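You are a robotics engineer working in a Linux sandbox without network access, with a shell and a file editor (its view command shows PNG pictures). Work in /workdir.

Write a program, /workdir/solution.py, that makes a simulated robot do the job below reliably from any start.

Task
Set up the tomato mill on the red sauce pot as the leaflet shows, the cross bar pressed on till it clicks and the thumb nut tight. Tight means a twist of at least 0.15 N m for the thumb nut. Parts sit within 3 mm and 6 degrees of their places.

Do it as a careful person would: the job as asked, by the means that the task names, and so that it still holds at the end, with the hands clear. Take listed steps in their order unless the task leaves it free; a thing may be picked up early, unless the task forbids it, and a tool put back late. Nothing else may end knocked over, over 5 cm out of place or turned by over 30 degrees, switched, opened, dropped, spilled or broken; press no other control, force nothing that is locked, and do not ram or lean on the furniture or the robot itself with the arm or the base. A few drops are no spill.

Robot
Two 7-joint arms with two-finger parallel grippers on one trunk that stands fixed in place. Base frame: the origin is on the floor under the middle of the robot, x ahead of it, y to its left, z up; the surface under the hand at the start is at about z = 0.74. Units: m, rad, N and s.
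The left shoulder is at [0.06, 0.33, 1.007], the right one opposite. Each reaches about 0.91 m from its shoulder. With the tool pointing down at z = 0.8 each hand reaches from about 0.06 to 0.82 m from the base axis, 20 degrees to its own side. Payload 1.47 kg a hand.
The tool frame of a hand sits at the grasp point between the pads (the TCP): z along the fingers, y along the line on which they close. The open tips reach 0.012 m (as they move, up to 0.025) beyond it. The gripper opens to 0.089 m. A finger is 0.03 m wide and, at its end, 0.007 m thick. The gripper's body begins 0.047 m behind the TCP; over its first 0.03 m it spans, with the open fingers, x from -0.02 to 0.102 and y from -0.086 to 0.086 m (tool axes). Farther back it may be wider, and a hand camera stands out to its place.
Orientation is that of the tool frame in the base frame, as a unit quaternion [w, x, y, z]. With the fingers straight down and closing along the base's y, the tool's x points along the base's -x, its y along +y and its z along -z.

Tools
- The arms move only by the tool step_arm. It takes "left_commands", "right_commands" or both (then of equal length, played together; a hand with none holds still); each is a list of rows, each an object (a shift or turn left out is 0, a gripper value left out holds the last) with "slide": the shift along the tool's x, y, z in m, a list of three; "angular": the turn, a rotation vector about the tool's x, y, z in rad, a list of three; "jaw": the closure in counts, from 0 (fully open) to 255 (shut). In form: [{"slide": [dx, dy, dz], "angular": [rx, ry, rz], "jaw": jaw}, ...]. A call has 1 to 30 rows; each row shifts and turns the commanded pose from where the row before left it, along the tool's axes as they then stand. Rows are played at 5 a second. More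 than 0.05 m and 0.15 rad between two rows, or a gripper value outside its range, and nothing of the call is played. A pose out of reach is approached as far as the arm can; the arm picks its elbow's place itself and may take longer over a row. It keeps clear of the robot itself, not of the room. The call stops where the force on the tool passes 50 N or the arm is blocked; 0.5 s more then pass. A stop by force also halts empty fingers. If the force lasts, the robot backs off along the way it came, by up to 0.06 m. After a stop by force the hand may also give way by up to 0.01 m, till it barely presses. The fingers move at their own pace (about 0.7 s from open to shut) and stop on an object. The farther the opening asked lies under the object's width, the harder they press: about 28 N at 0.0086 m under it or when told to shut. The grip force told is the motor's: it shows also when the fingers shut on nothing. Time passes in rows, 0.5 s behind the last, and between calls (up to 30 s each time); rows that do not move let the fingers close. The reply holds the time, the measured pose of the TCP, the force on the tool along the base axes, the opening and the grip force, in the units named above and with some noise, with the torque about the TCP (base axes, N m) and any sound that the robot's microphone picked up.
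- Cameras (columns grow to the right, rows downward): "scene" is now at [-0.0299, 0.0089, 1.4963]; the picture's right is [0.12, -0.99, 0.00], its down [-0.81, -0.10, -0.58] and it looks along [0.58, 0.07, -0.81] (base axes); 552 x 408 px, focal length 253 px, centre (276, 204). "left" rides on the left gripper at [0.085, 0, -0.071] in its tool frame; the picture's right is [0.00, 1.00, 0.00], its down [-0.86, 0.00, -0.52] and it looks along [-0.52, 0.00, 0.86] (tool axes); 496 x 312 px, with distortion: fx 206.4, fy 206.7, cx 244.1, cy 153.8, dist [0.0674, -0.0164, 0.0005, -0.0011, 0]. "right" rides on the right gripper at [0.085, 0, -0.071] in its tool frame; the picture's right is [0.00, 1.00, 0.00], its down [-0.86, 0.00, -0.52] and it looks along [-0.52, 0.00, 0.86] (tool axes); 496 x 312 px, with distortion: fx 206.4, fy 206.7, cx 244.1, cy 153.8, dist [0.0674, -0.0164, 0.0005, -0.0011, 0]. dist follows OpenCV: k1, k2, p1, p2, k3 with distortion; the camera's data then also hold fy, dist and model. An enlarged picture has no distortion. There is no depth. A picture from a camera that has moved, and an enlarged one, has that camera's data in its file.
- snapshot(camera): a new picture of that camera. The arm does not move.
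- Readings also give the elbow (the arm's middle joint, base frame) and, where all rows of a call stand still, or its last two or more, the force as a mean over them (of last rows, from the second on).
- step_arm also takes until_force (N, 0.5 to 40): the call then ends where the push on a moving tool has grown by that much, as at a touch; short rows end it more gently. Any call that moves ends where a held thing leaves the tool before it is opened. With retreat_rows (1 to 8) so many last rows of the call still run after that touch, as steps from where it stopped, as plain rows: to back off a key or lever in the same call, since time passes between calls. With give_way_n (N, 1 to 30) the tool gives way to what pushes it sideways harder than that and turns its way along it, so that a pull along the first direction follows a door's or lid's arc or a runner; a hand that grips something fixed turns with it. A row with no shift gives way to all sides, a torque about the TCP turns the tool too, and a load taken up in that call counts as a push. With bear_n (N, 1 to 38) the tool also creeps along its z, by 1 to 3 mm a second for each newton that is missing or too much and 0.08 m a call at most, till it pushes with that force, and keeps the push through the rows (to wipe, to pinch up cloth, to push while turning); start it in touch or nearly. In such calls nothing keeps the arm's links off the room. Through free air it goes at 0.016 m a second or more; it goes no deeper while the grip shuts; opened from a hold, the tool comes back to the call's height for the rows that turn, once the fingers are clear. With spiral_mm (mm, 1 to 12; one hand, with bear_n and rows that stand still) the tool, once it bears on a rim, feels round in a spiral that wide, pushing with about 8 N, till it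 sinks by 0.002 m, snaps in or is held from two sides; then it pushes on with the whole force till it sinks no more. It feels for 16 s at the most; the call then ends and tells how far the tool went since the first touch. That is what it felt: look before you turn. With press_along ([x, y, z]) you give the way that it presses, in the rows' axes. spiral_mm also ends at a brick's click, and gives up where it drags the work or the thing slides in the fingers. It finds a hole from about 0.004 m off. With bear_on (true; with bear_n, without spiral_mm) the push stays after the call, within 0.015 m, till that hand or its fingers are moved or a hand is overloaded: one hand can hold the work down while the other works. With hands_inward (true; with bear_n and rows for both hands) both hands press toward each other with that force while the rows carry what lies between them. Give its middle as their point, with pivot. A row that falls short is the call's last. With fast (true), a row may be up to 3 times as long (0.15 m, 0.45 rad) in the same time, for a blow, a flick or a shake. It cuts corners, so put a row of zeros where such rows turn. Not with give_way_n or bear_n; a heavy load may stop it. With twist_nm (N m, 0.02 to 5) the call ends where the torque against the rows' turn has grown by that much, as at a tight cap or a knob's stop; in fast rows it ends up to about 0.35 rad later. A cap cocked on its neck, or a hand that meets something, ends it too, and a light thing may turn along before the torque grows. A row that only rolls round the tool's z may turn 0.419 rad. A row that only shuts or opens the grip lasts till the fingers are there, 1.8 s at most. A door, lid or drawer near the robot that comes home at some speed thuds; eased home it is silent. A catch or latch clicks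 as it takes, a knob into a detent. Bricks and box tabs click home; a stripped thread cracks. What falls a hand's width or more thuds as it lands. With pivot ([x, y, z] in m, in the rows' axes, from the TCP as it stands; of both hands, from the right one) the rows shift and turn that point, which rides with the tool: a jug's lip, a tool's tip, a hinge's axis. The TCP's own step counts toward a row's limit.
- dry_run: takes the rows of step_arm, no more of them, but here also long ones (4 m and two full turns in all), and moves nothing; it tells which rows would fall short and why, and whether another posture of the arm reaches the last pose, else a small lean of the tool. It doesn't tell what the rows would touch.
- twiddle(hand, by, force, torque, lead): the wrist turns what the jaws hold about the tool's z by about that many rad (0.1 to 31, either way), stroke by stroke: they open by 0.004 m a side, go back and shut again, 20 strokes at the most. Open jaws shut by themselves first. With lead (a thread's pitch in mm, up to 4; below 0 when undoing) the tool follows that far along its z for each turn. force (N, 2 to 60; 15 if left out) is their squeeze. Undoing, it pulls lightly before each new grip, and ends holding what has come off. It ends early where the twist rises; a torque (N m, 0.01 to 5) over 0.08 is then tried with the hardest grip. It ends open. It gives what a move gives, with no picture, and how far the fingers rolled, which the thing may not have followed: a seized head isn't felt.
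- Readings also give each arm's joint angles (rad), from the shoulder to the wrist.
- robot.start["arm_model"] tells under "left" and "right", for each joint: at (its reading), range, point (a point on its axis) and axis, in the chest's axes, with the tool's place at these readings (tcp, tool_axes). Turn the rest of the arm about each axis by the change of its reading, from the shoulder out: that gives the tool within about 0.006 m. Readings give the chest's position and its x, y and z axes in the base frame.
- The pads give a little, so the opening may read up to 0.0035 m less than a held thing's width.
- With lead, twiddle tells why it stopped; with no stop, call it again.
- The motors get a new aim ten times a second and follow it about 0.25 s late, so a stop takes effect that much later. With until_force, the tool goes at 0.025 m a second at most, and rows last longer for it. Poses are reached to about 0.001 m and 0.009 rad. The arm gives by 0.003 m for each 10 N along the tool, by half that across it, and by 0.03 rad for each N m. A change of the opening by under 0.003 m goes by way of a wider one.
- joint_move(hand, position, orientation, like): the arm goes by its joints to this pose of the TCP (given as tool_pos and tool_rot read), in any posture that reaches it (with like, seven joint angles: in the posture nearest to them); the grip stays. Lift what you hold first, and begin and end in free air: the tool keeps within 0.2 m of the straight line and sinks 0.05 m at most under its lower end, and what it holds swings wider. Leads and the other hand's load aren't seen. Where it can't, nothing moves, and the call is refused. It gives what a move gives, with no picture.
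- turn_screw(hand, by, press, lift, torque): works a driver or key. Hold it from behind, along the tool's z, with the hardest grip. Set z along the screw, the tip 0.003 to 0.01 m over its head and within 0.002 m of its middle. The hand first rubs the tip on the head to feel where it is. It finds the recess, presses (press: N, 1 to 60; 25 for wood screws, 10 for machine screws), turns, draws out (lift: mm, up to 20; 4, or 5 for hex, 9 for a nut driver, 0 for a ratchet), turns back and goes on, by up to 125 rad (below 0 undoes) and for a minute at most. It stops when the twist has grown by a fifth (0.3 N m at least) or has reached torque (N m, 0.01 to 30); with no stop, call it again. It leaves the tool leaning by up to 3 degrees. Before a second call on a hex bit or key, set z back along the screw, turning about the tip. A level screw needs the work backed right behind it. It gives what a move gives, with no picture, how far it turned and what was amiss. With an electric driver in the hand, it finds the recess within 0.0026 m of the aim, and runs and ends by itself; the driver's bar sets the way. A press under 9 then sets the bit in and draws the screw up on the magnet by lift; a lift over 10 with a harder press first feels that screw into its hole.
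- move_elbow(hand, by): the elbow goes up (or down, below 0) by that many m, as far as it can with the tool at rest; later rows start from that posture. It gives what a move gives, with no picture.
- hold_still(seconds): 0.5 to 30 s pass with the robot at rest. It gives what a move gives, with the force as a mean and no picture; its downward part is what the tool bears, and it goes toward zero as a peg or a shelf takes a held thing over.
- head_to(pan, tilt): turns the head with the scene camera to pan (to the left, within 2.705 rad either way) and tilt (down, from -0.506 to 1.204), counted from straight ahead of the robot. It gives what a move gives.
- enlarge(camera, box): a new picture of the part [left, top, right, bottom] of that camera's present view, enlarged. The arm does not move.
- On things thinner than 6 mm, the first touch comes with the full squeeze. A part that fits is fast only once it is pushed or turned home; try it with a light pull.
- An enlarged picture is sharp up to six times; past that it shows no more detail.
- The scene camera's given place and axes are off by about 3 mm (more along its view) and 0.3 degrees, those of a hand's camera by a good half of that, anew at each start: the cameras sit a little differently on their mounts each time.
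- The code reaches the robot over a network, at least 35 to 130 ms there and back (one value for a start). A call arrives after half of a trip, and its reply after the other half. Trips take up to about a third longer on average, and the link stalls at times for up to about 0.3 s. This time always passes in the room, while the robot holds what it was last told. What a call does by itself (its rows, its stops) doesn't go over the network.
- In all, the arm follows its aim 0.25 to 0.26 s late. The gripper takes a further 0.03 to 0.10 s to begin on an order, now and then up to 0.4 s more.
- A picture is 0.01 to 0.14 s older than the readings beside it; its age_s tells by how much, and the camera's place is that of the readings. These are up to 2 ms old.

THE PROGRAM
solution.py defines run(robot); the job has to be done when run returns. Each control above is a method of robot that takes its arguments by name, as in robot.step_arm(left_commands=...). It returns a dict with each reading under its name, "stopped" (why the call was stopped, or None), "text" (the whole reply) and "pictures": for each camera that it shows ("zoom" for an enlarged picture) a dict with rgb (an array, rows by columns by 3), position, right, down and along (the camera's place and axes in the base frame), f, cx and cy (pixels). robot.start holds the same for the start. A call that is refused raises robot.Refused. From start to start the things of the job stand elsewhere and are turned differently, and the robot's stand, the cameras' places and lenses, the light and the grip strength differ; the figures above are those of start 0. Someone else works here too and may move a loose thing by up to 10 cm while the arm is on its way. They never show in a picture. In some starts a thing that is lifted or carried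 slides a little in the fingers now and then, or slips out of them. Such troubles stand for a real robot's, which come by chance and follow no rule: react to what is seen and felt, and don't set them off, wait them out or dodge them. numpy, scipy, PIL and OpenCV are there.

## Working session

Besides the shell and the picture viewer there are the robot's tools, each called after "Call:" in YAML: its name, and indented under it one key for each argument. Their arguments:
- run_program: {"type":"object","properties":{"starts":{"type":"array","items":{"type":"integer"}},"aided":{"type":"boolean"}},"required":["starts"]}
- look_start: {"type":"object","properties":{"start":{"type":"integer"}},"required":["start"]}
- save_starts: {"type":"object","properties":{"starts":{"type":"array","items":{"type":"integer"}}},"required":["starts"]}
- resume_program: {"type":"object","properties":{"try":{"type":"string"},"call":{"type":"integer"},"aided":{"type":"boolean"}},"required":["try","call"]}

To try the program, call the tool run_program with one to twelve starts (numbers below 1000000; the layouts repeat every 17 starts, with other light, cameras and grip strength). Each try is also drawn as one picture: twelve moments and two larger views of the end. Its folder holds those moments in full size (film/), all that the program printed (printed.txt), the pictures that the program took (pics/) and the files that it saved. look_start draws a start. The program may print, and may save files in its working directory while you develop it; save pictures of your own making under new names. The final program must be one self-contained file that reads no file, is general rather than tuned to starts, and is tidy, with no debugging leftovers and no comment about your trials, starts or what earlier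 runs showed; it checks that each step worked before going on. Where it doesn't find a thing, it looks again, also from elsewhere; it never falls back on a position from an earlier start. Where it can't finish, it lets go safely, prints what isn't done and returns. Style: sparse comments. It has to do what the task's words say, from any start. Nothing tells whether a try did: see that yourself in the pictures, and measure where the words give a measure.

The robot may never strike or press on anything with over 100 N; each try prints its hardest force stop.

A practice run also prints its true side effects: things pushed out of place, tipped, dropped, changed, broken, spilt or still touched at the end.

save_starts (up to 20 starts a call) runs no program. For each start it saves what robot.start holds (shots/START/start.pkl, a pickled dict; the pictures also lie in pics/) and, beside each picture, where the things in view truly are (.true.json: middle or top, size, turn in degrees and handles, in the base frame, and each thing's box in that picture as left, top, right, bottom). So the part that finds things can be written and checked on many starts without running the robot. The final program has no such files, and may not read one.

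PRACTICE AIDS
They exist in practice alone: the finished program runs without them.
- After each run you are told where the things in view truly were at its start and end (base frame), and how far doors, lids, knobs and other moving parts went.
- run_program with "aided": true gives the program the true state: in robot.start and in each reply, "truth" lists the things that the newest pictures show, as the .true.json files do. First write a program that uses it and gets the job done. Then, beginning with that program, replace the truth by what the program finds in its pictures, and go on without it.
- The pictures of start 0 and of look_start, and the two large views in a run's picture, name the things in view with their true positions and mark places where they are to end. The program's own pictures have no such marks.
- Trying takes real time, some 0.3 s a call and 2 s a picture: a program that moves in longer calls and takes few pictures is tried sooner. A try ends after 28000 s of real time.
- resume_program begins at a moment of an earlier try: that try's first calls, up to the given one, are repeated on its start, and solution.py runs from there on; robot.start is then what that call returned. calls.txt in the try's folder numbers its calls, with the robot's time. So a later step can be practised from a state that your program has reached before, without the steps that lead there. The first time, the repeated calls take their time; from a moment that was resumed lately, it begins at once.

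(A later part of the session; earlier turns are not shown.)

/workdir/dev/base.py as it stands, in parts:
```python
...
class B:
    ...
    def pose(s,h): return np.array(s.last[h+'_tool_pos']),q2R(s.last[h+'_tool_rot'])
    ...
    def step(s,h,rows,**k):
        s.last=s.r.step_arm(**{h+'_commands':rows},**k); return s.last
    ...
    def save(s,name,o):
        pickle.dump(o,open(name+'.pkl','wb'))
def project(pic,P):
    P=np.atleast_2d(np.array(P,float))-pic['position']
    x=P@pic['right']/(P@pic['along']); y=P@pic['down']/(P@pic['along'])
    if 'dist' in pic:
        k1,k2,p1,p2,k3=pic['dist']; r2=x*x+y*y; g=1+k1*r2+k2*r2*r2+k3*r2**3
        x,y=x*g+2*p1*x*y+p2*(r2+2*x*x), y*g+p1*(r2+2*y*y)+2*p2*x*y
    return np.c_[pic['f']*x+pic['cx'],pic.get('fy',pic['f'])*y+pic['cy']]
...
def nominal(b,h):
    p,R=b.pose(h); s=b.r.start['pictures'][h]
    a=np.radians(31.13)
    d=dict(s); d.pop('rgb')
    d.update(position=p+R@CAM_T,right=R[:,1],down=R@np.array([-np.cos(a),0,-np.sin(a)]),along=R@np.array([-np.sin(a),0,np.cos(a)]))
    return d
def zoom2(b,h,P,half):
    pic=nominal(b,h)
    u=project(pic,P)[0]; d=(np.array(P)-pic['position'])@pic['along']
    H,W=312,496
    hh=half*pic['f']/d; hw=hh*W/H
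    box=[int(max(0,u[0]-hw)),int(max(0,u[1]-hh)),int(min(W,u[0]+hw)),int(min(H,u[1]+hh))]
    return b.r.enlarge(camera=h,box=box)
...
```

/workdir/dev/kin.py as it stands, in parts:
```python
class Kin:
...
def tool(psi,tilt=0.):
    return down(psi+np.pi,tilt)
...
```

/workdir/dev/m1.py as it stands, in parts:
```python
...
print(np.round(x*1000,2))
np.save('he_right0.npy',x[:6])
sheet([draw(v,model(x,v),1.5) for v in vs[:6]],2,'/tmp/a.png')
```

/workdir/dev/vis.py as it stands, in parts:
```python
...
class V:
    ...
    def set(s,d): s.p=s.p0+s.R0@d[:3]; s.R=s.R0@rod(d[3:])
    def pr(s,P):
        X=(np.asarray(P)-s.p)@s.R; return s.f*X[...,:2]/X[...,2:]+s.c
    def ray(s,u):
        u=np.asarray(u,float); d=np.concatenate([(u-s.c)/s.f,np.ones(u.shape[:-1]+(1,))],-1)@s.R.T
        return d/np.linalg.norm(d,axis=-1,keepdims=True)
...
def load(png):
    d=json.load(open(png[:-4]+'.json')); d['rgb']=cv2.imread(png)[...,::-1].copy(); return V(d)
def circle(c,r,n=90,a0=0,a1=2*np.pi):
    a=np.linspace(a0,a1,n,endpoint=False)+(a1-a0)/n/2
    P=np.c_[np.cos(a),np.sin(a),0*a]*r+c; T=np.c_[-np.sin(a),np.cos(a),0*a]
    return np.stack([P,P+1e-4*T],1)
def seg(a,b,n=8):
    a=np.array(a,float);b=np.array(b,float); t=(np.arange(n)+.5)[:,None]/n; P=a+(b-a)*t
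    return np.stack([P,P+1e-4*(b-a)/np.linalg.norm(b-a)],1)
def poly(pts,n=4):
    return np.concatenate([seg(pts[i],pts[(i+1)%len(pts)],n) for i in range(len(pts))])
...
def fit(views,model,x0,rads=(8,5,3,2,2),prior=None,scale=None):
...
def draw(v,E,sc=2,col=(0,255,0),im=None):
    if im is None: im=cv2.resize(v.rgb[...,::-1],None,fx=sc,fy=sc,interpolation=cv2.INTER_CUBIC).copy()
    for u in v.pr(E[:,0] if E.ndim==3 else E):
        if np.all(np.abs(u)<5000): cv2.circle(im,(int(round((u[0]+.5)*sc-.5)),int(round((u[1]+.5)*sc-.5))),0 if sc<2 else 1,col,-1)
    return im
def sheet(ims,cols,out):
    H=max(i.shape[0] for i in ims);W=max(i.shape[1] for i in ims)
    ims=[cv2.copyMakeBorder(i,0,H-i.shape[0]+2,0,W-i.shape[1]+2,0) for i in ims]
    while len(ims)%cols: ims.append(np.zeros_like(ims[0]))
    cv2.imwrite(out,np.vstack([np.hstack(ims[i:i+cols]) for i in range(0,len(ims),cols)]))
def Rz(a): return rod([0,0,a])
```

View /tmp/a.png

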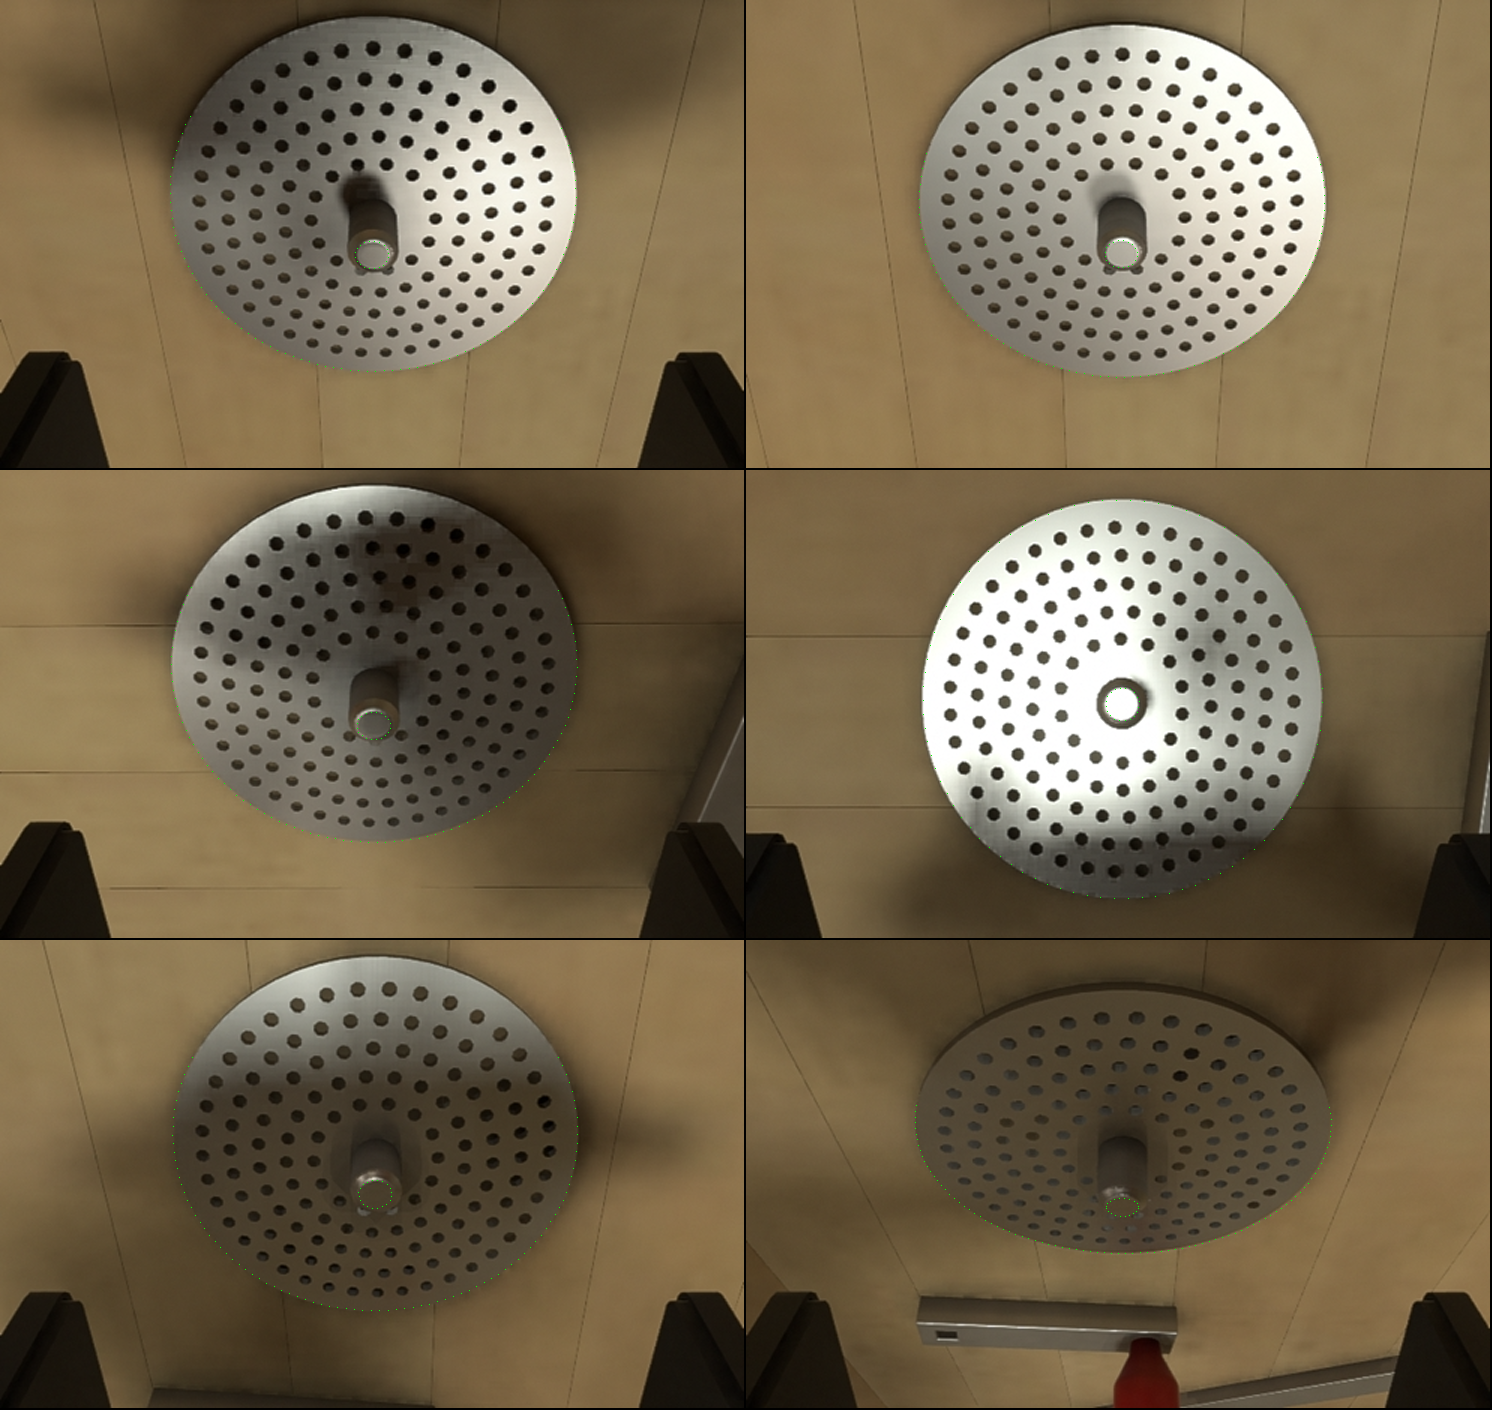

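```bash
cd /workdir/dev; cat >> vis.py <<'EOF'
def tube(E,r,eye,sides=(1,-1)):
    t=E[:,1]-E[:,0]; n=np.cross(t,E[:,0]-eye); n/=np.linalg.norm(n,axis=1)[:,None]
    return np.concatenate([E+s*r*n[:,None] for s in sides])
def tri(vs,us):
    A=0;b=0
    for v,u in zip(vs,us):
        d=v.ray(np.array(u,float)); M=np.eye(3)-np.outer(d,d); A=A+M;b=b+M@v.p
    return np.linalg.solve(A,b)
EOF
cat > m2.py <<'EOF'
from vis import *
L=pickle.load(open('../runs/004_start0/log.pkl','rb'))
vs=[V(p) for t,h,o,p in L if t=='bowl']
names='cx cy yaw R r zr ri ro zb ze e1 ew px pr'.split()
x0=[0.4838,0.3628,np.radians(61),0.09,0.0013,0.82,0.0535,0.0595,0.743,0.825,0.113,0.012,0.101,0.003]
def model(x,v):
    v.set(x[:6]); cx,cy,yaw,R,r,zr,ri,ro,zb,ze,e1,ew,px,pr=x[6:]
    Rm=Rz(yaw); c=np.array([cx,cy,0]); eye=Rm.T@(v.p-c)
    E=[tube(circle([0,0,zr],R,70),r,eye)]
    if v.top: E+=[circle([0,0,zb],ri,40),circle([0,0,zb],ro,40)]
    for s in (1,-1):
        E+=[poly([[s*0.092,ew,ze],[s*e1,ew,ze],[s*e1,-ew,ze],[s*0.092,-ew,ze]],5)[:15],tube(seg([s*px,0,0.828],[s*px,0,0.834],3),pr,eye)]
    return np.concatenate(E)@Rm.T+c
for v in vs: v.top=v.R[2,2]<-0.75
x=fit(vs,model,[0]*6+x0,rads=(10,6,4,3,2,1.5,1.5),prior=lambda x:x[:6]/np.array([.002]*3+[.003]*3)*0.5)
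print(np.round(x[:6]*1000,2),dict(zip(names,np.round(x[6:],4))))
np.save('he_left0.npy',x[:6]); np.save('bowl0.npy',x[6:9])
sheet([draw(v,model(x,v),2) for v in [vs[i] for i in (1,2,4,6)]],2,'/tmp/a.png')
vs=[V(p) for t,h,o,p in L if t=='pot']
he=x[:6]
def model(x,v):
    v.set(he); cx,cy,R,r,zr=x
    return tube(circle([cx,cy,zr],R,70),r,v.p)
x=fit(vs,model,[0.592,0.064,0.088,0.002,0.838],rads=(5,4,3,2,1.5,1.5)); print(np.round(x,4))
EOF
python3 m2.py
```

```text
rms 0.22764785600194867
[ 1.57  5.9  -0.06 15.19 -4.08 14.99] {'cx': np.float64(0.4891), 'cy': np.float64(0.3586), 'yaw': np.float64(1.0501), 'R': np.float64(0.0881), 'r': np.float64(0.0003), 'zr': np.float64(0.8219), 'ri': np.float64(0.0525), 'ro': np.float64(0.0596), 'zb': np.float64(0.7418), 'ze': np.float64(0.8269), 'e1': np.float64(0.1099), 'ew': np.float64(0.0075), 'px': np.float64(0.0987), 'pr': np.float64(0.0)}
rms 0.43374851274133797
[0.5927 0.0628 0.0863 0.     0.8425]
```

View /tmp/a.png

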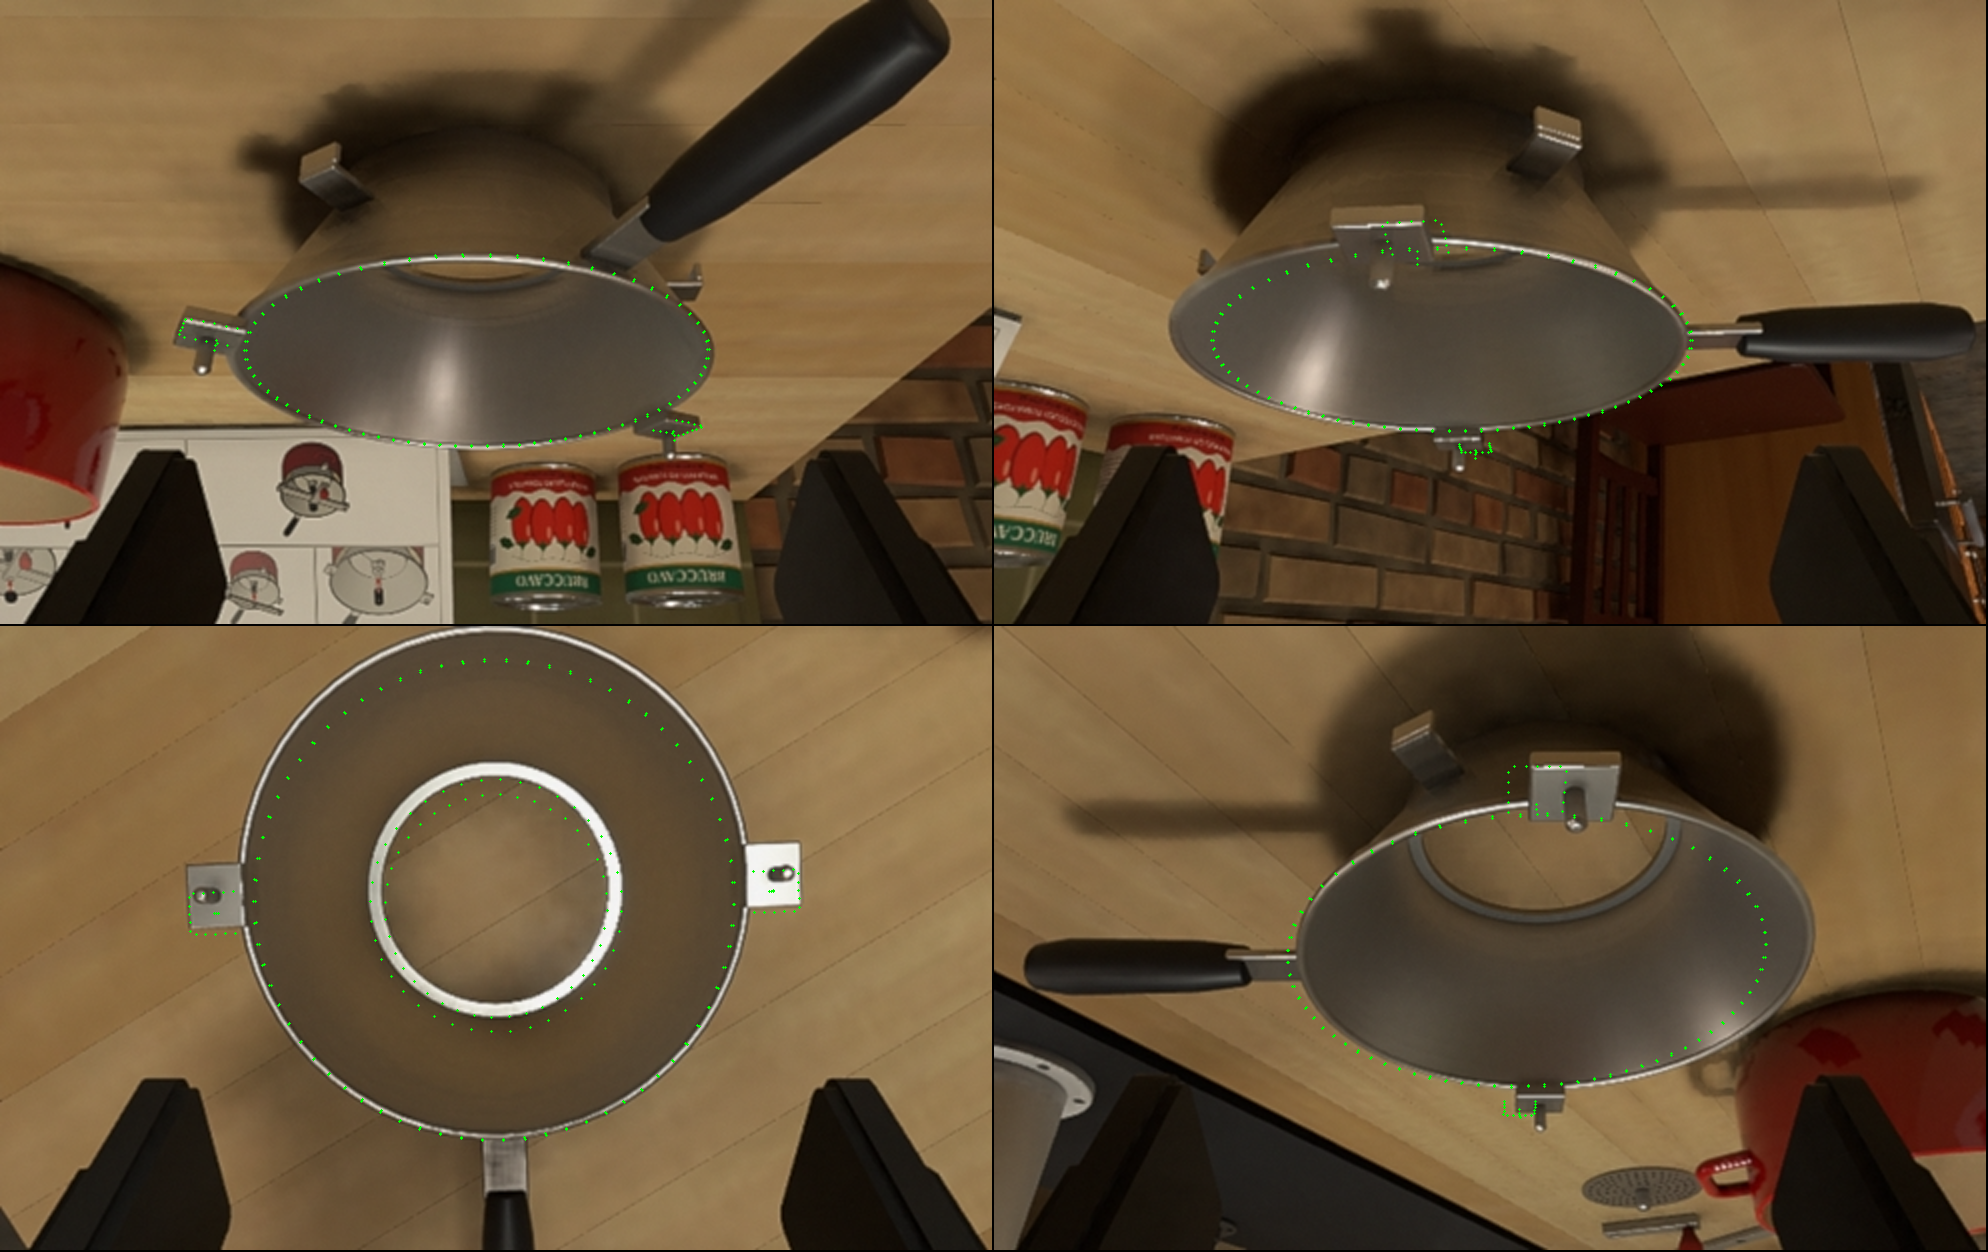

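```bash
cd /workdir/dev; sed -i 's/x0=\[0.4838,0.3628/x0=[0.4962,0.356/; s/0.09,0.0013,0.82,/0.0925,0.0013,0.82,/' m2.py; cat >> m2.py <<'EOF'
vs=[V(p) for t,h,o,p in L if t=='bowl']
for v in vs: v.set(he)
cx,cy,yaw=np.load('bowl0.npy')
def loc(P): return np.round((Rz(yaw).T@(P-[cx,cy,0.74]))*1000,1)
def px(u,k): return (np.array(u)-[994*(k%2),626*(k//2)]+.5)/2-.5
W=[vs[i] for i in (1,2,4,6)]
def T(*a): return loc(tri([W[k] for k,u in a],[px(u,k) for k,u in a]))
print('pin top A',T((0,(203,370)),(1,(1383,285)),(2,(788,873))))
print('pin top B',T((1,(1459,467)),(2,(202,895)),(3,(1576,824))))
# points in the handle's plane
def onplane(k,u):
    v=W[k]; d=v.ray(px(u,k)); n=Rz(yaw)[:,0]; return loc(v.p+d*((np.array([cx,cy,0])-v.p)@n)/(d@n))
for k,u in ((1,(1974,330)),(1,(1745,335)),(1,(1690,340)),(1,(1900,303)),(1,(1900,362)),(3,(1025,967)),(3,(1245,965)),(3,(1100,938)),(3,(1100,993)),(1,(1200,262)),(1,(1206,252))): print(k,u,onplane(k,u))
print('hook top corner',T((0,(301,176)),(1,(1535,125))),T((0,(341,165)),(1,(1580,135))))
print('hook low corner',T((0,(301,155)),(1,(1541,106))),T((0,(338,143)),(1,(1580,116))))
EOF
python3 m2.py
```

```text
rms 0.1924807005592148
[-1.19 -1.66 -0.63 -1.12  2.39 -0.19] {'cx': np.float64(0.4975), 'cy': np.float64(0.3548), 'yaw': np.float64(1.0636), 'R': np.float64(0.0934), 'r': np.float64(0.0), 'zr': np.float64(0.8174), 'ri': np.float64(0.0535), 'ro': np.float64(0.0594), 'zb': np.float64(0.7441), 'ze': np.float64(0.8231), 'e1': np.float64(0.1119), 'ew': np.float64(0.0115), 'px': np.float64(0.1024), 'pr': np.float64(0.0029)}
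rms 0.3145019518592052
[0.5929 0.0632 0.0873 0.0017 0.84  ]
pin top A [-102.3    0.4   95.1]
pin top B [1.024e+02 1.000e-01 9.500e+01]
1 (1974, 330) [ -0.  205.2  70. ]
1 (1745, 335) [ -0.  120.1  69.7]
1 (1690, 340) [ 0.  99.1 71.2]
1 (1900, 303) [  0.  180.6  58. ]
1 (1900, 362) [  0.  175.3  82.2]
3 (1025, 967) [ -0.  204.7  70.3]
3 (1245, 965) [  0.  118.8  69.8]
3 (1100, 938) [  0.  179.5  56.4]
3 (1100, 993) [  0.  171.7  82.3]
1 (1200, 262) [   0.  -100.    30.4]
1 (1206, 252) [ -0.  -98.1  25.6]
hook top corner [-87.1  41.1  34.8] [-78.1  54.5  34.1]
hook low corner [-88.4  43.2  28.3] [-79.8  55.2  27. ]
```

View /tmp/a.png

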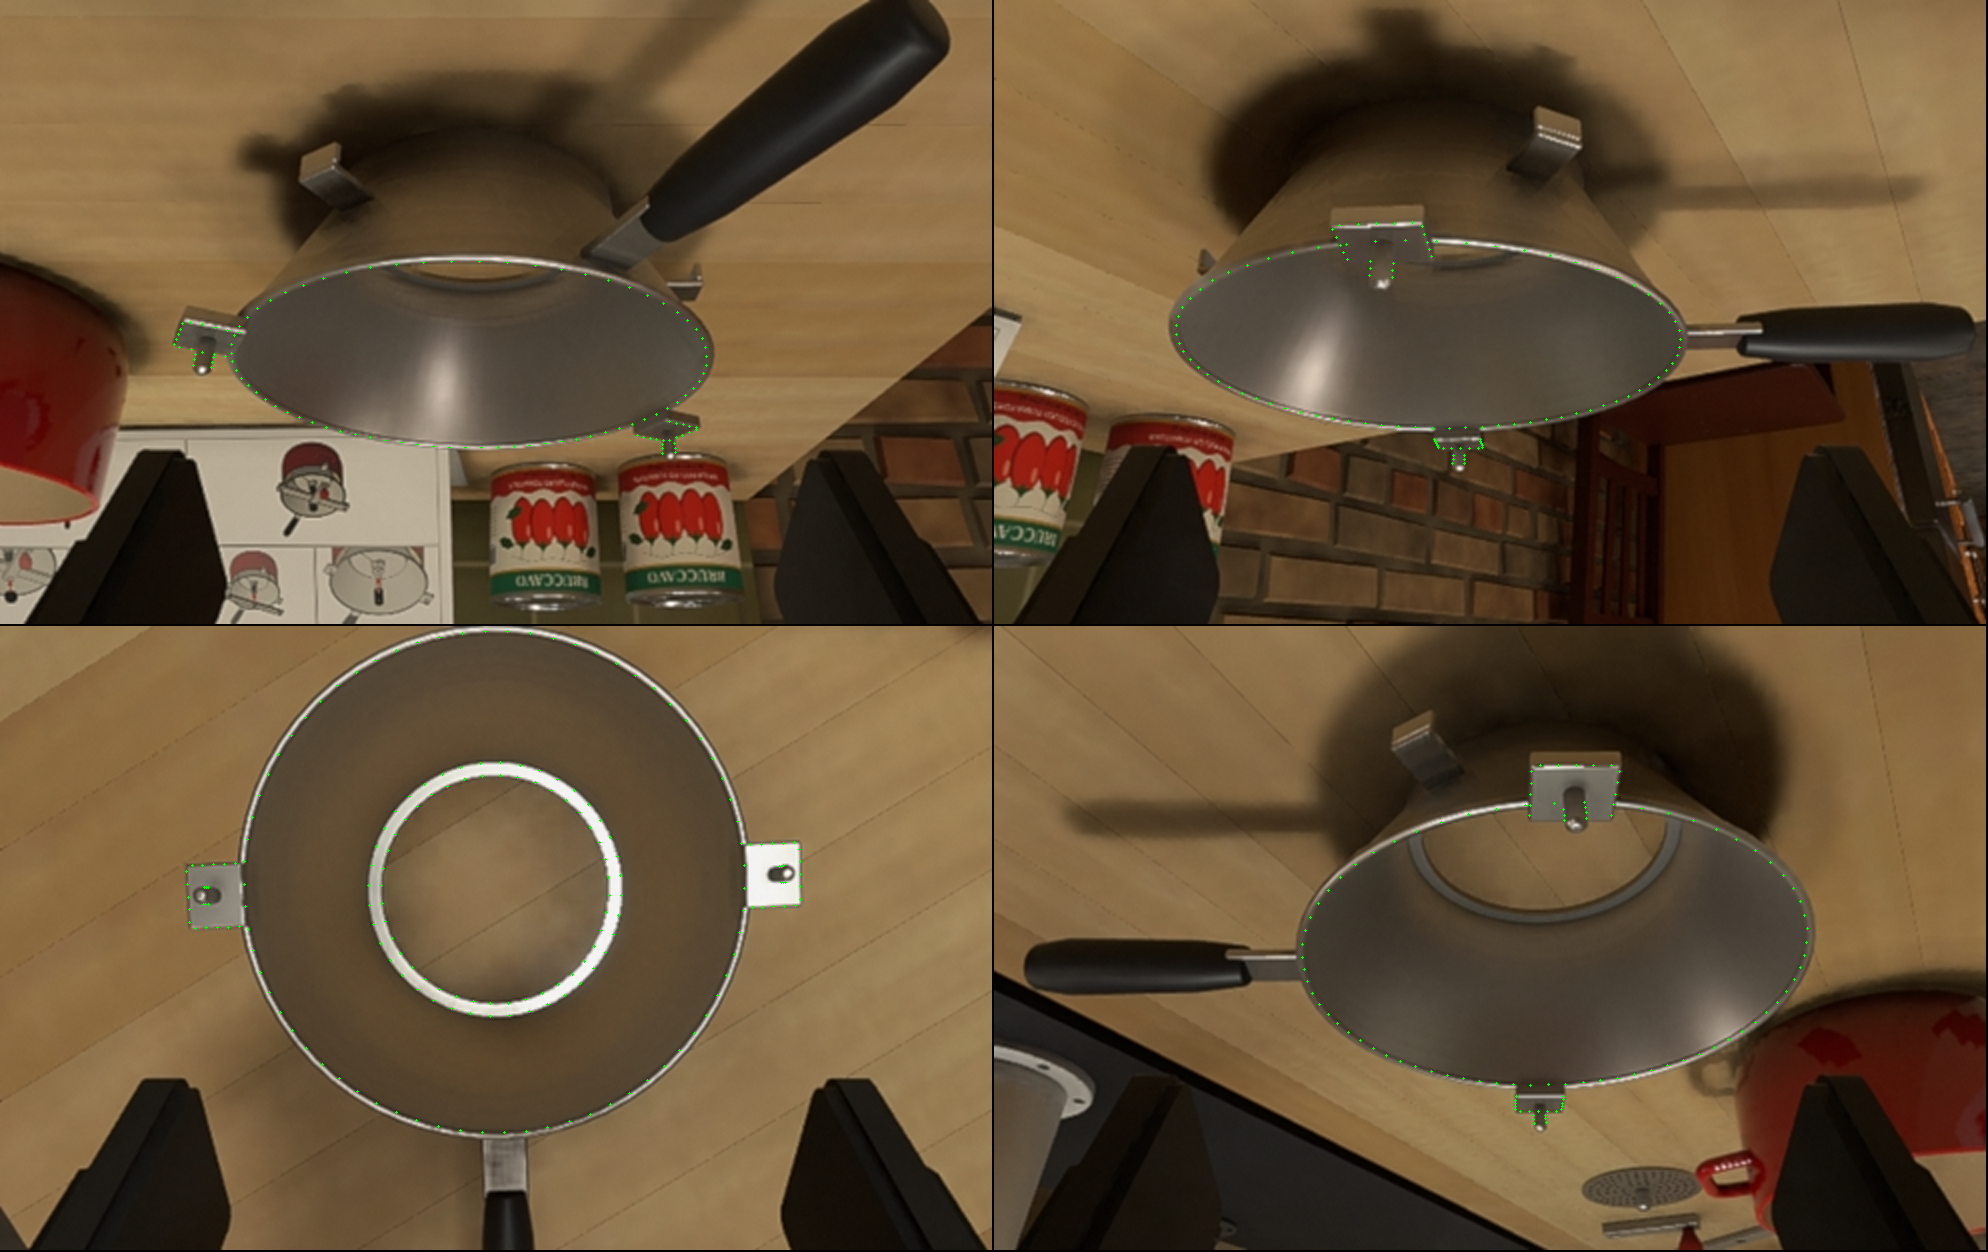

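```bash
cd /workdir/dev; cat > m3.py <<'EOF'
from vis import *
import glob
he=np.load('he_right0.npy')
Z=sorted(glob.glob('../runs/003_start0/pics/*zoom.png'))[6:]
vs=[load(z) for z in Z]
for v in vs: v.set(he)
def rect(v,o,ex,ey,xr,yr,res):
    xs=np.arange(xr[0],xr[1],res); ys=np.arange(yr[1],yr[0],-res)
    P=np.array(o)+xs[None,:,None]*np.array(ex)+ys[:,None,None]*np.array(ey)
    U=v.pr(P).astype(np.float32); im=cv2.remap(v.rgb[...,::-1].copy(),U[...,0],U[...,1],cv2.INTER_CUBIC)
    im=(255*(im/255.)**0.8).astype(np.uint8)
    for x in np.arange(np.ceil(xr[0]/.005),xr[1]/.005):
        c=int(round((x*.005-xr[0])/res)); cv2.line(im,(c,0),(c,8),(0,255,255),1)
        if x%2==0: cv2.putText(im,'%d'%(x*5),(c-8,22),0,0.4,(0,255,255),1)
    for y in np.arange(np.ceil(yr[0]/.005),yr[1]/.005):
        c=int(round((yr[1]-y*.005)/res)); cv2.line(im,(0,c),(8,c),(0,255,255),1)
        if y%2==0: cv2.putText(im,'%d'%(y*5),(10,c+4),0,0.4,(0,255,255),1)
    return im
if __name__=='__main__':
    a=rect(vs[1],[0.557,-0.391,0.74],[0,-1,0],[0,0,1],(-0.03,0.03),(0,0.125),0.000125)
    b=rect(vs[0],[0.557,-0.391,0.75],[1,0,0],[0,1,0],(-0.0625,0.0625),(-0.0625,0.0625),0.000125)
    cv2.imwrite('/tmp/a.png',np.hstack([a[:1000],b[:1000]]))
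    c,s=np.cos(np.radians(-6)),np.sin(np.radians(-6))
    a=rect(vs[8],[0.332,-0.242,0.75],[c,s,0],[-s,c,0],(-0.06,0.07),(-0.02,0.02),0.000125)
    b=rect(vs[9],[0.332,-0.242,0.75],[c,s,0],[-s,c,0],(-0.06,0.07),(-0.02,0.02),0.000125)
    c,s=np.cos(np.radians(26)),np.sin(np.radians(26))
    d=rect(vs[10],[0.402,-0.346,0.748],[c,s,0],[-s,c,0],(-0.012,0.118),(-0.02,0.02),0.000125)
    e=rect(vs[3],[0.693,-0.247,0.74],[0,-1,0],[0,0,1],(-0.02,0.02),(-0.002,0.04),0.000125)
    f=rect(vs[5],[0.551,-0.226,0.74],[0,-1,0],[0,0,1],(-0.02,0.02),(-0.012,0.03),0.000125)
    g=rect(vs[4],[0.551,-0.226,0.757],[1,0,0],[0,1,0],(-0.02,0.02),(-0.02,0.022),0.000125)
    sheet([a,b,d,np.hstack([e[:330],f[:330],g[:330]])],1,'/tmp/b.png')
EOF
python3 m3.py
```

```text
(no output)
```

View /tmp/a.png

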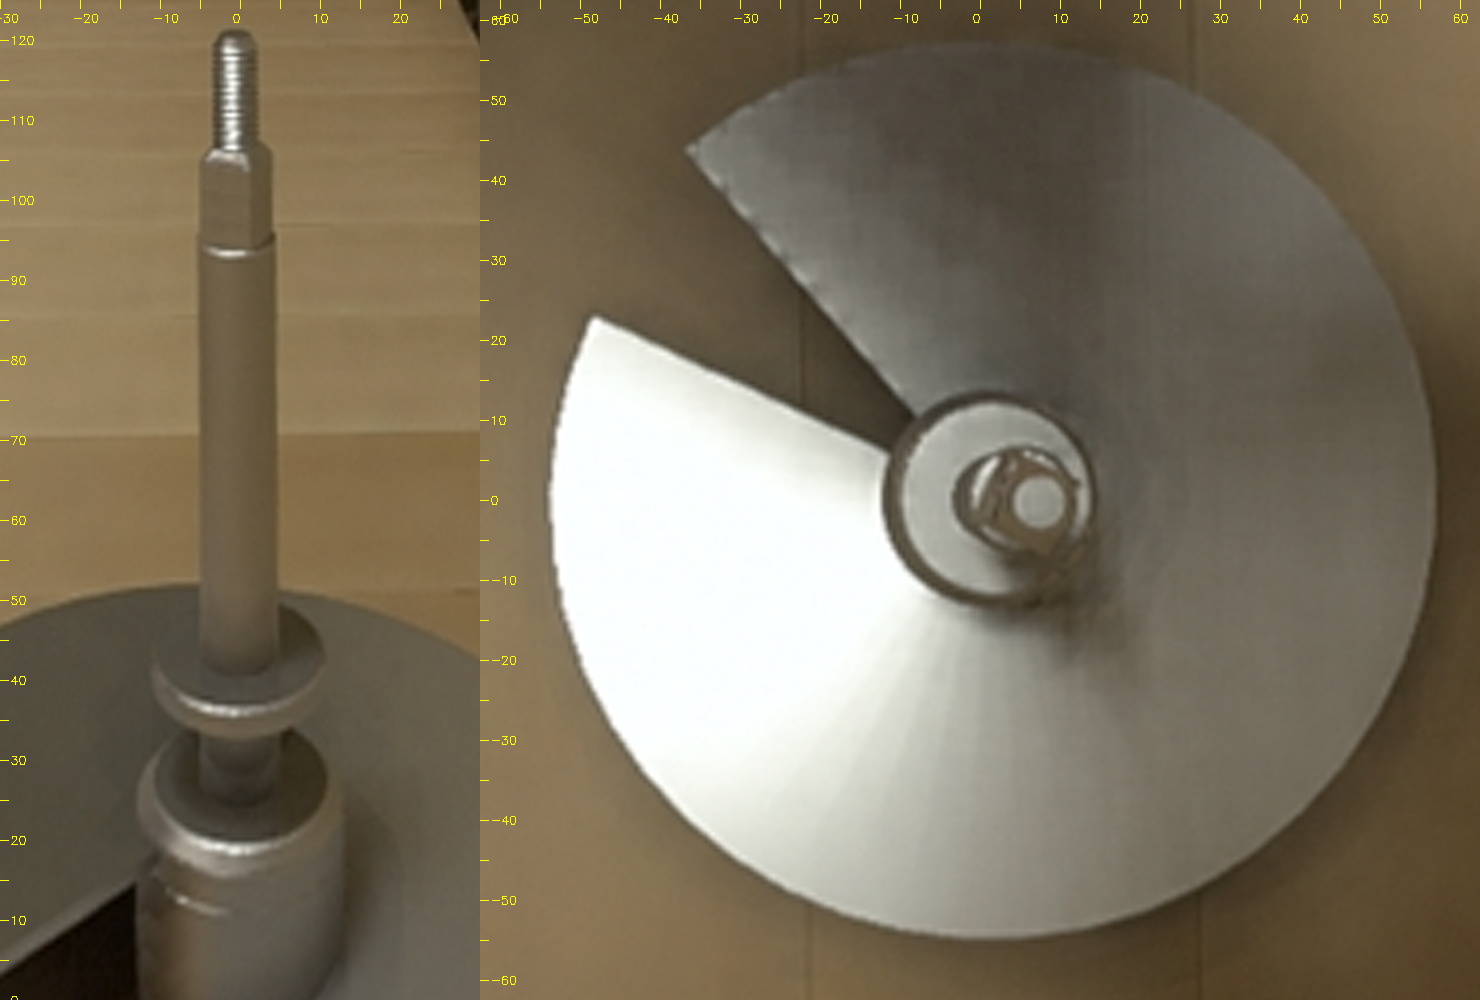

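View /tmp/b.png

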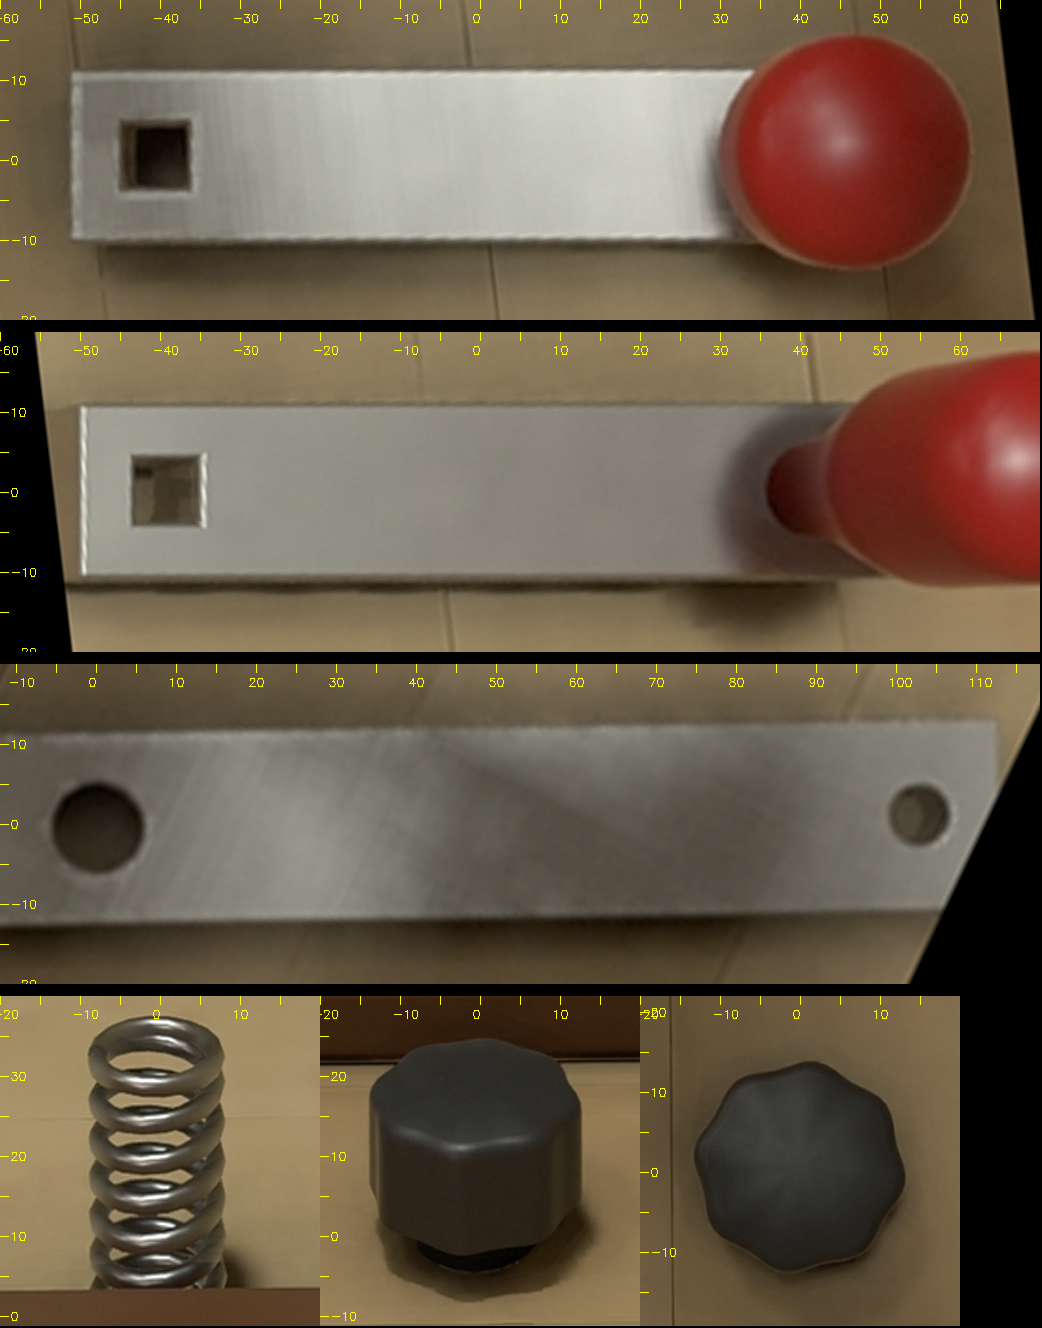

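```bash
cd /workdir; cat > dev/exp.py <<'EOF'
Z=np.array([0,0,1.])
def U(a): return np.array([np.cos(a),np.sin(a),0.])
class A:
    def __init__(s,b,h):
        s.b=b;s.h=h;s.k=Kin(b.r.start,h);s.sync()
    def sync(s): s.p,s.R=s.b.pose(s.h)
    def jm(s,p,R,q3=0.):
        o=jm(s.b,s.h,np.array(p,float),R,q3); s.p,s.R=np.array(p,float),R; return o
    def go(s,p,R=None,step=0.04,still=0,**k):
        R=s.R if R is None else R
        rows=s.b.rows(s.p,s.R,p,R,step)+[{}]*still
        o=s.b.step(s.h,rows,**k); s.p,s.R=np.array(p,float),R
        if o['stopped'] or k: s.sync()
        return o
    def by(s,d,**k): return s.go(s.p+d,**k)
    def jaw(s,gap):
        o=s.b.step(s.h,[{'jaw':int(round(255*(1-gap/0.0889)))},{}]); s.rep('jaw'); return o
    def rep(s,tag):
        o=s.b.last;h=s.h
        extra=[l for l in o['text'].split('\n') if not any(l.startswith(k) for k in ('t:','left_','right_','chest','head','left joints','right joints'))]
        print(tag,h,'t',o['t'],o[h+'_tool_pos'],'F',o[h+'_wrist_force'],'M',o[h+'_wrist_torque'],'gap',o[h+'_finger_gap'],o[h+'_grasp_force'],o['stopped'],extra)
    def hold(s,tag,t=1):
        s.b.last=s.b.r.hold_still(seconds=t); s.rep(tag)
LOG=[]
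def look(b,cam,P,half,tag,names=()):
    if cam=='scene':
        pic=b.r.start['pictures']['scene'] if 'scene' in b.r.start['pictures'] else b.scene
        u=project(pic,P)[0]; d=(np.array(P)-pic['position'])@pic['along']; hh=half*pic['f']/d; hw=hh*552/408
        o=b.r.enlarge(camera='scene',box=[int(max(0,u[0]-hw)),int(max(0,u[1]-hh)),int(min(552,u[0]+hw)),int(min(408,u[1]+hh))])
    else: o=zoom2(b,cam,P,half)
    LOG.append((tag,cam,b.last,o['pictures']['zoom'],o.get('truth'))); pickle.dump(LOG,open('log.pkl','wb'))
    for t in o.get('truth',[]):
        if any(n in t['name'] for n in names): print('   ',tag,t['name'],t['centre'],'yaw',t['yaw'],'tilt',t['tilt'],t['foot_top_z'])
    return {t['name']:t for t in o.get('truth',[])}
EOF
sed -i "s/p,R=b.pose(h); s=b.r.start\['pictures'\]\[h\]/p,R=b.pose(h); s=dict(rgb=0,f=206.4,fy=206.7,cx=244.1,cy=153.8,dist=[0.0674,-0.0164,0.0005,-0.0011,0])/" dev/base.py
cat dev/base.py dev/kin.py dev/exp.py > solution.py; cat >> solution.py <<'EOF'
def run(robot):
    b=B(robot); L=A(b,'left'); Rr=A(b,'right')
    pot=np.array([0.5922,0.0638,0.74]); potyaw=np.radians(-6)
    bowl=np.array([0.4978,0.3548,0.74]); hy=np.radians(151)
    # grasp in the bowl's frame, x to the handle
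    a=np.radians(28); w=np.radians(25)
    zt=-U(a)*np.sin(w)-Z*np.cos(w); xt=-U(a+np.pi/2)*-1
    Rg=np.c_[xt,np.cross(zt,xt),zt]; pg=U(a)*0.0935+Z*0.077+zt*0.004
    R0=Rz(hy)@Rg; p0=bowl+Rz(hy)@pg
    L.jm(p0-R0[:,2]*0.04+Z*0.1,R0); L.jaw(0.04); L.go(p0-R0[:,2]*0.05); L.go(p0,step=0.015,still=1); L.rep('at'); L.jaw(0)
    look(b,'left',bowl+Z*0.06,0.2,'bowl_grasped',['bowl'])
    L.by(Z*0.03,step=0.01); L.hold('lifted')
    look(b,'left',bowl+Z*0.09,0.2,'bowl_lifted',['bowl'])
    L.by(Z*0.11,step=0.02)
    hy=potyaw+np.pi; R1=Rz(hy)@Rg; p1=pot+Z*0.07+Rz(hy)@pg
    L.go(p1+Z*0.07,R1,step=0.03,still=2); L.hold('over')
    look(b,'left',pot+Z*0.18,0.2,'bowl_over',['bowl','pot'])
    look(b,'scene',pot+Z*0.15,0.16,'bowl_over')
    L.go(p1+Z*0.015,step=0.02); L.rep('low')
    L.go(p1-Z*0.01,step=0.003,until_force=3); L.rep('touch'); L.hold('touch')
    look(b,'left',pot+Z*0.13,0.2,'bowl_touch',['bowl','pot'])
    L.jaw(0.03); L.by(-L.R[:,2]*0.06); L.by(Z*0.06); L.jm([0.35,0.45,1.1],tool(0))
    t=look(b,'scene',pot+Z*0.12,0.12,'bowl_on',['bowl','pot'])
    # disc
    D=np.array([0.3631,-0.1299,0.74]); tl=np.radians(12)
    R0=tool(0.6,tl); tip=0.025
    p0=D+Z*(0.003+0.001+0.015*np.sin(tl))-R0[:,2]*tip
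    Rr.jm(p0+Z*0.1,R0); Rr.jaw(0.035); Rr.go(p0+Z*0.02); Rr.go(p0,step=0.008,still=1); Rr.rep('at'); Rr.jaw(0)
    Rr.by(Z*0.03,step=0.01); Rr.hold('lifted')
    look(b,'right',D+Z*0.035,0.07,'disc_lifted',['disc'])
    Rr.by(Z*0.17)
    p1=p0-D+pot+Z*0.074
    Rr.go(p1+Z*0.11,step=0.03,still=1)
    look(b,'right',pot+Z*0.14,0.12,'disc_over',['disc'])
    Rr.go(p1+Z*0.015,step=0.02); Rr.rep('low'); Rr.go(p1-Z*0.01,step=0.002,until_force=3); Rr.rep('touch'); print(p1)
    look(b,'scene',pot+Z*0.14,0.13,'disc_touch')
    Rr.jaw(0.03); Rr.by(Z*0.12)
    look(b,'right',pot+Z*0.1,0.1,'disc_in',['disc','bowl','pot'])
EOF
```

```text
(no output)
```

Call:
run_program:
  starts: [0]
  aided: true

```text
start 0: the program crashed; ended at 15 s after 13 calls; force stops 0; side effects: none; picture: runs/006_start0/film.png
truly, at the start (base frame, m): sauce pot middle [0.592, 0.064, 0.79], turned -6.0 degrees; mill bowl middle [0.451, 0.381, 0.788], turned 61.0 degrees; sieve disc middle [0.363, -0.13, 0.751], turned 104.0 degrees; mill paddle middle [0.557, -0.391, 0.8], turned 154.0 degrees; coil spring middle [0.693, -0.247, 0.757], turned 87.0 degrees; mill crank middle [0.332, -0.242, 0.765], turned -6.0 degrees; cross bar middle [0.402, -0.346, 0.744], turned 26.0 degrees; thumb nut middle [0.551, -0.226, 0.75], turned 13.0 degrees
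truly, at the end (base frame, m): sauce pot middle [0.592, 0.064, 0.79], turned -6.0 degrees; mill bowl middle [0.467, 0.367, 0.788], turned 51.0 degrees; sieve disc middle [0.363, -0.13, 0.751], turned 104.0 degrees; mill paddle middle [0.557, -0.391, 0.8], turned 154.0 degrees; coil spring middle [0.693, -0.247, 0.757], turned 87.0 degrees; mill crank middle [0.332, -0.242, 0.765], turned -6.0 degrees; cross bar middle [0.402, -0.346, 0.744], turned 26.0 degrees; thumb nut middle [0.551, -0.226, 0.75], turned 13.0 degrees
left jm err mm [-0.3 -0.4 -0.1] mrad [-0.1  4.4 -1.4] [ 0.02  0.   -0.03 -0.   -0.03  0.    0.02] None t 1.9
jaw left t 3.3 [0.3888, 0.3566, 0.9493] F [0.2, -0.8, 0.2] M [0.01, 0.02, 0.03] gap 0.0401 0.0 None []
at left t 6.0 [0.4052, 0.3576, 0.814] F [-0.6, 0.1, -0.9] M [0.02, -0.02, -0.01] gap 0.0401 0.1 None []
jaw left t 7.3 [0.4054, 0.3573, 0.8151] F [1.5, 0.1, -0.2] M [-0.01, -0.48, 0.06] gap 0.0047 26.8 None []
    bowl_grasped mill bowl [0.451, 0.38, 0.789] yaw 61.0 tilt 0 [0.739, 0.839]
lifted left t 10.3 [0.406, 0.3567, 0.844] F [0.4, 0.4, -4.1] M [-0.04, 0.27, -0.02] gap 0.0044 26.6 None []
    bowl_lifted mill bowl [0.451, 0.38, 0.817] yaw 61.0 tilt 2 [0.76, 0.873]
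over left t 14.9 [0.4137, 0.3267, 0.9528] F [0.6, 0.7, -0.1] M [-0.01, 0.0, 0.04] gap 0.0 22.4 None []
Traceback (most recent call last):
  File "solution.py", line 167, in run
    look(b,'left',pot+Z*0.18,0.2,'bowl_over',['bowl','pot'])
    ~~~~^^^^^^^^^^^^^^^^^^^^^^^^^^^^^^^^^^^^^^^^^^^^^^^^^^^^
  File "solution.py", line 146, in look
    else: o=zoom2(b,cam,P,half)
            ~~~~~^^^^^^^^^^^^^^
  File "solution.py", line 67, in zoom2
    return b.r.enlarge(camera=h,box=box)
           ~~~~~~~~~~~^^^^^^^^^^^^^^^^^^
Refused: 3421 is not a number from 0 to 496
```

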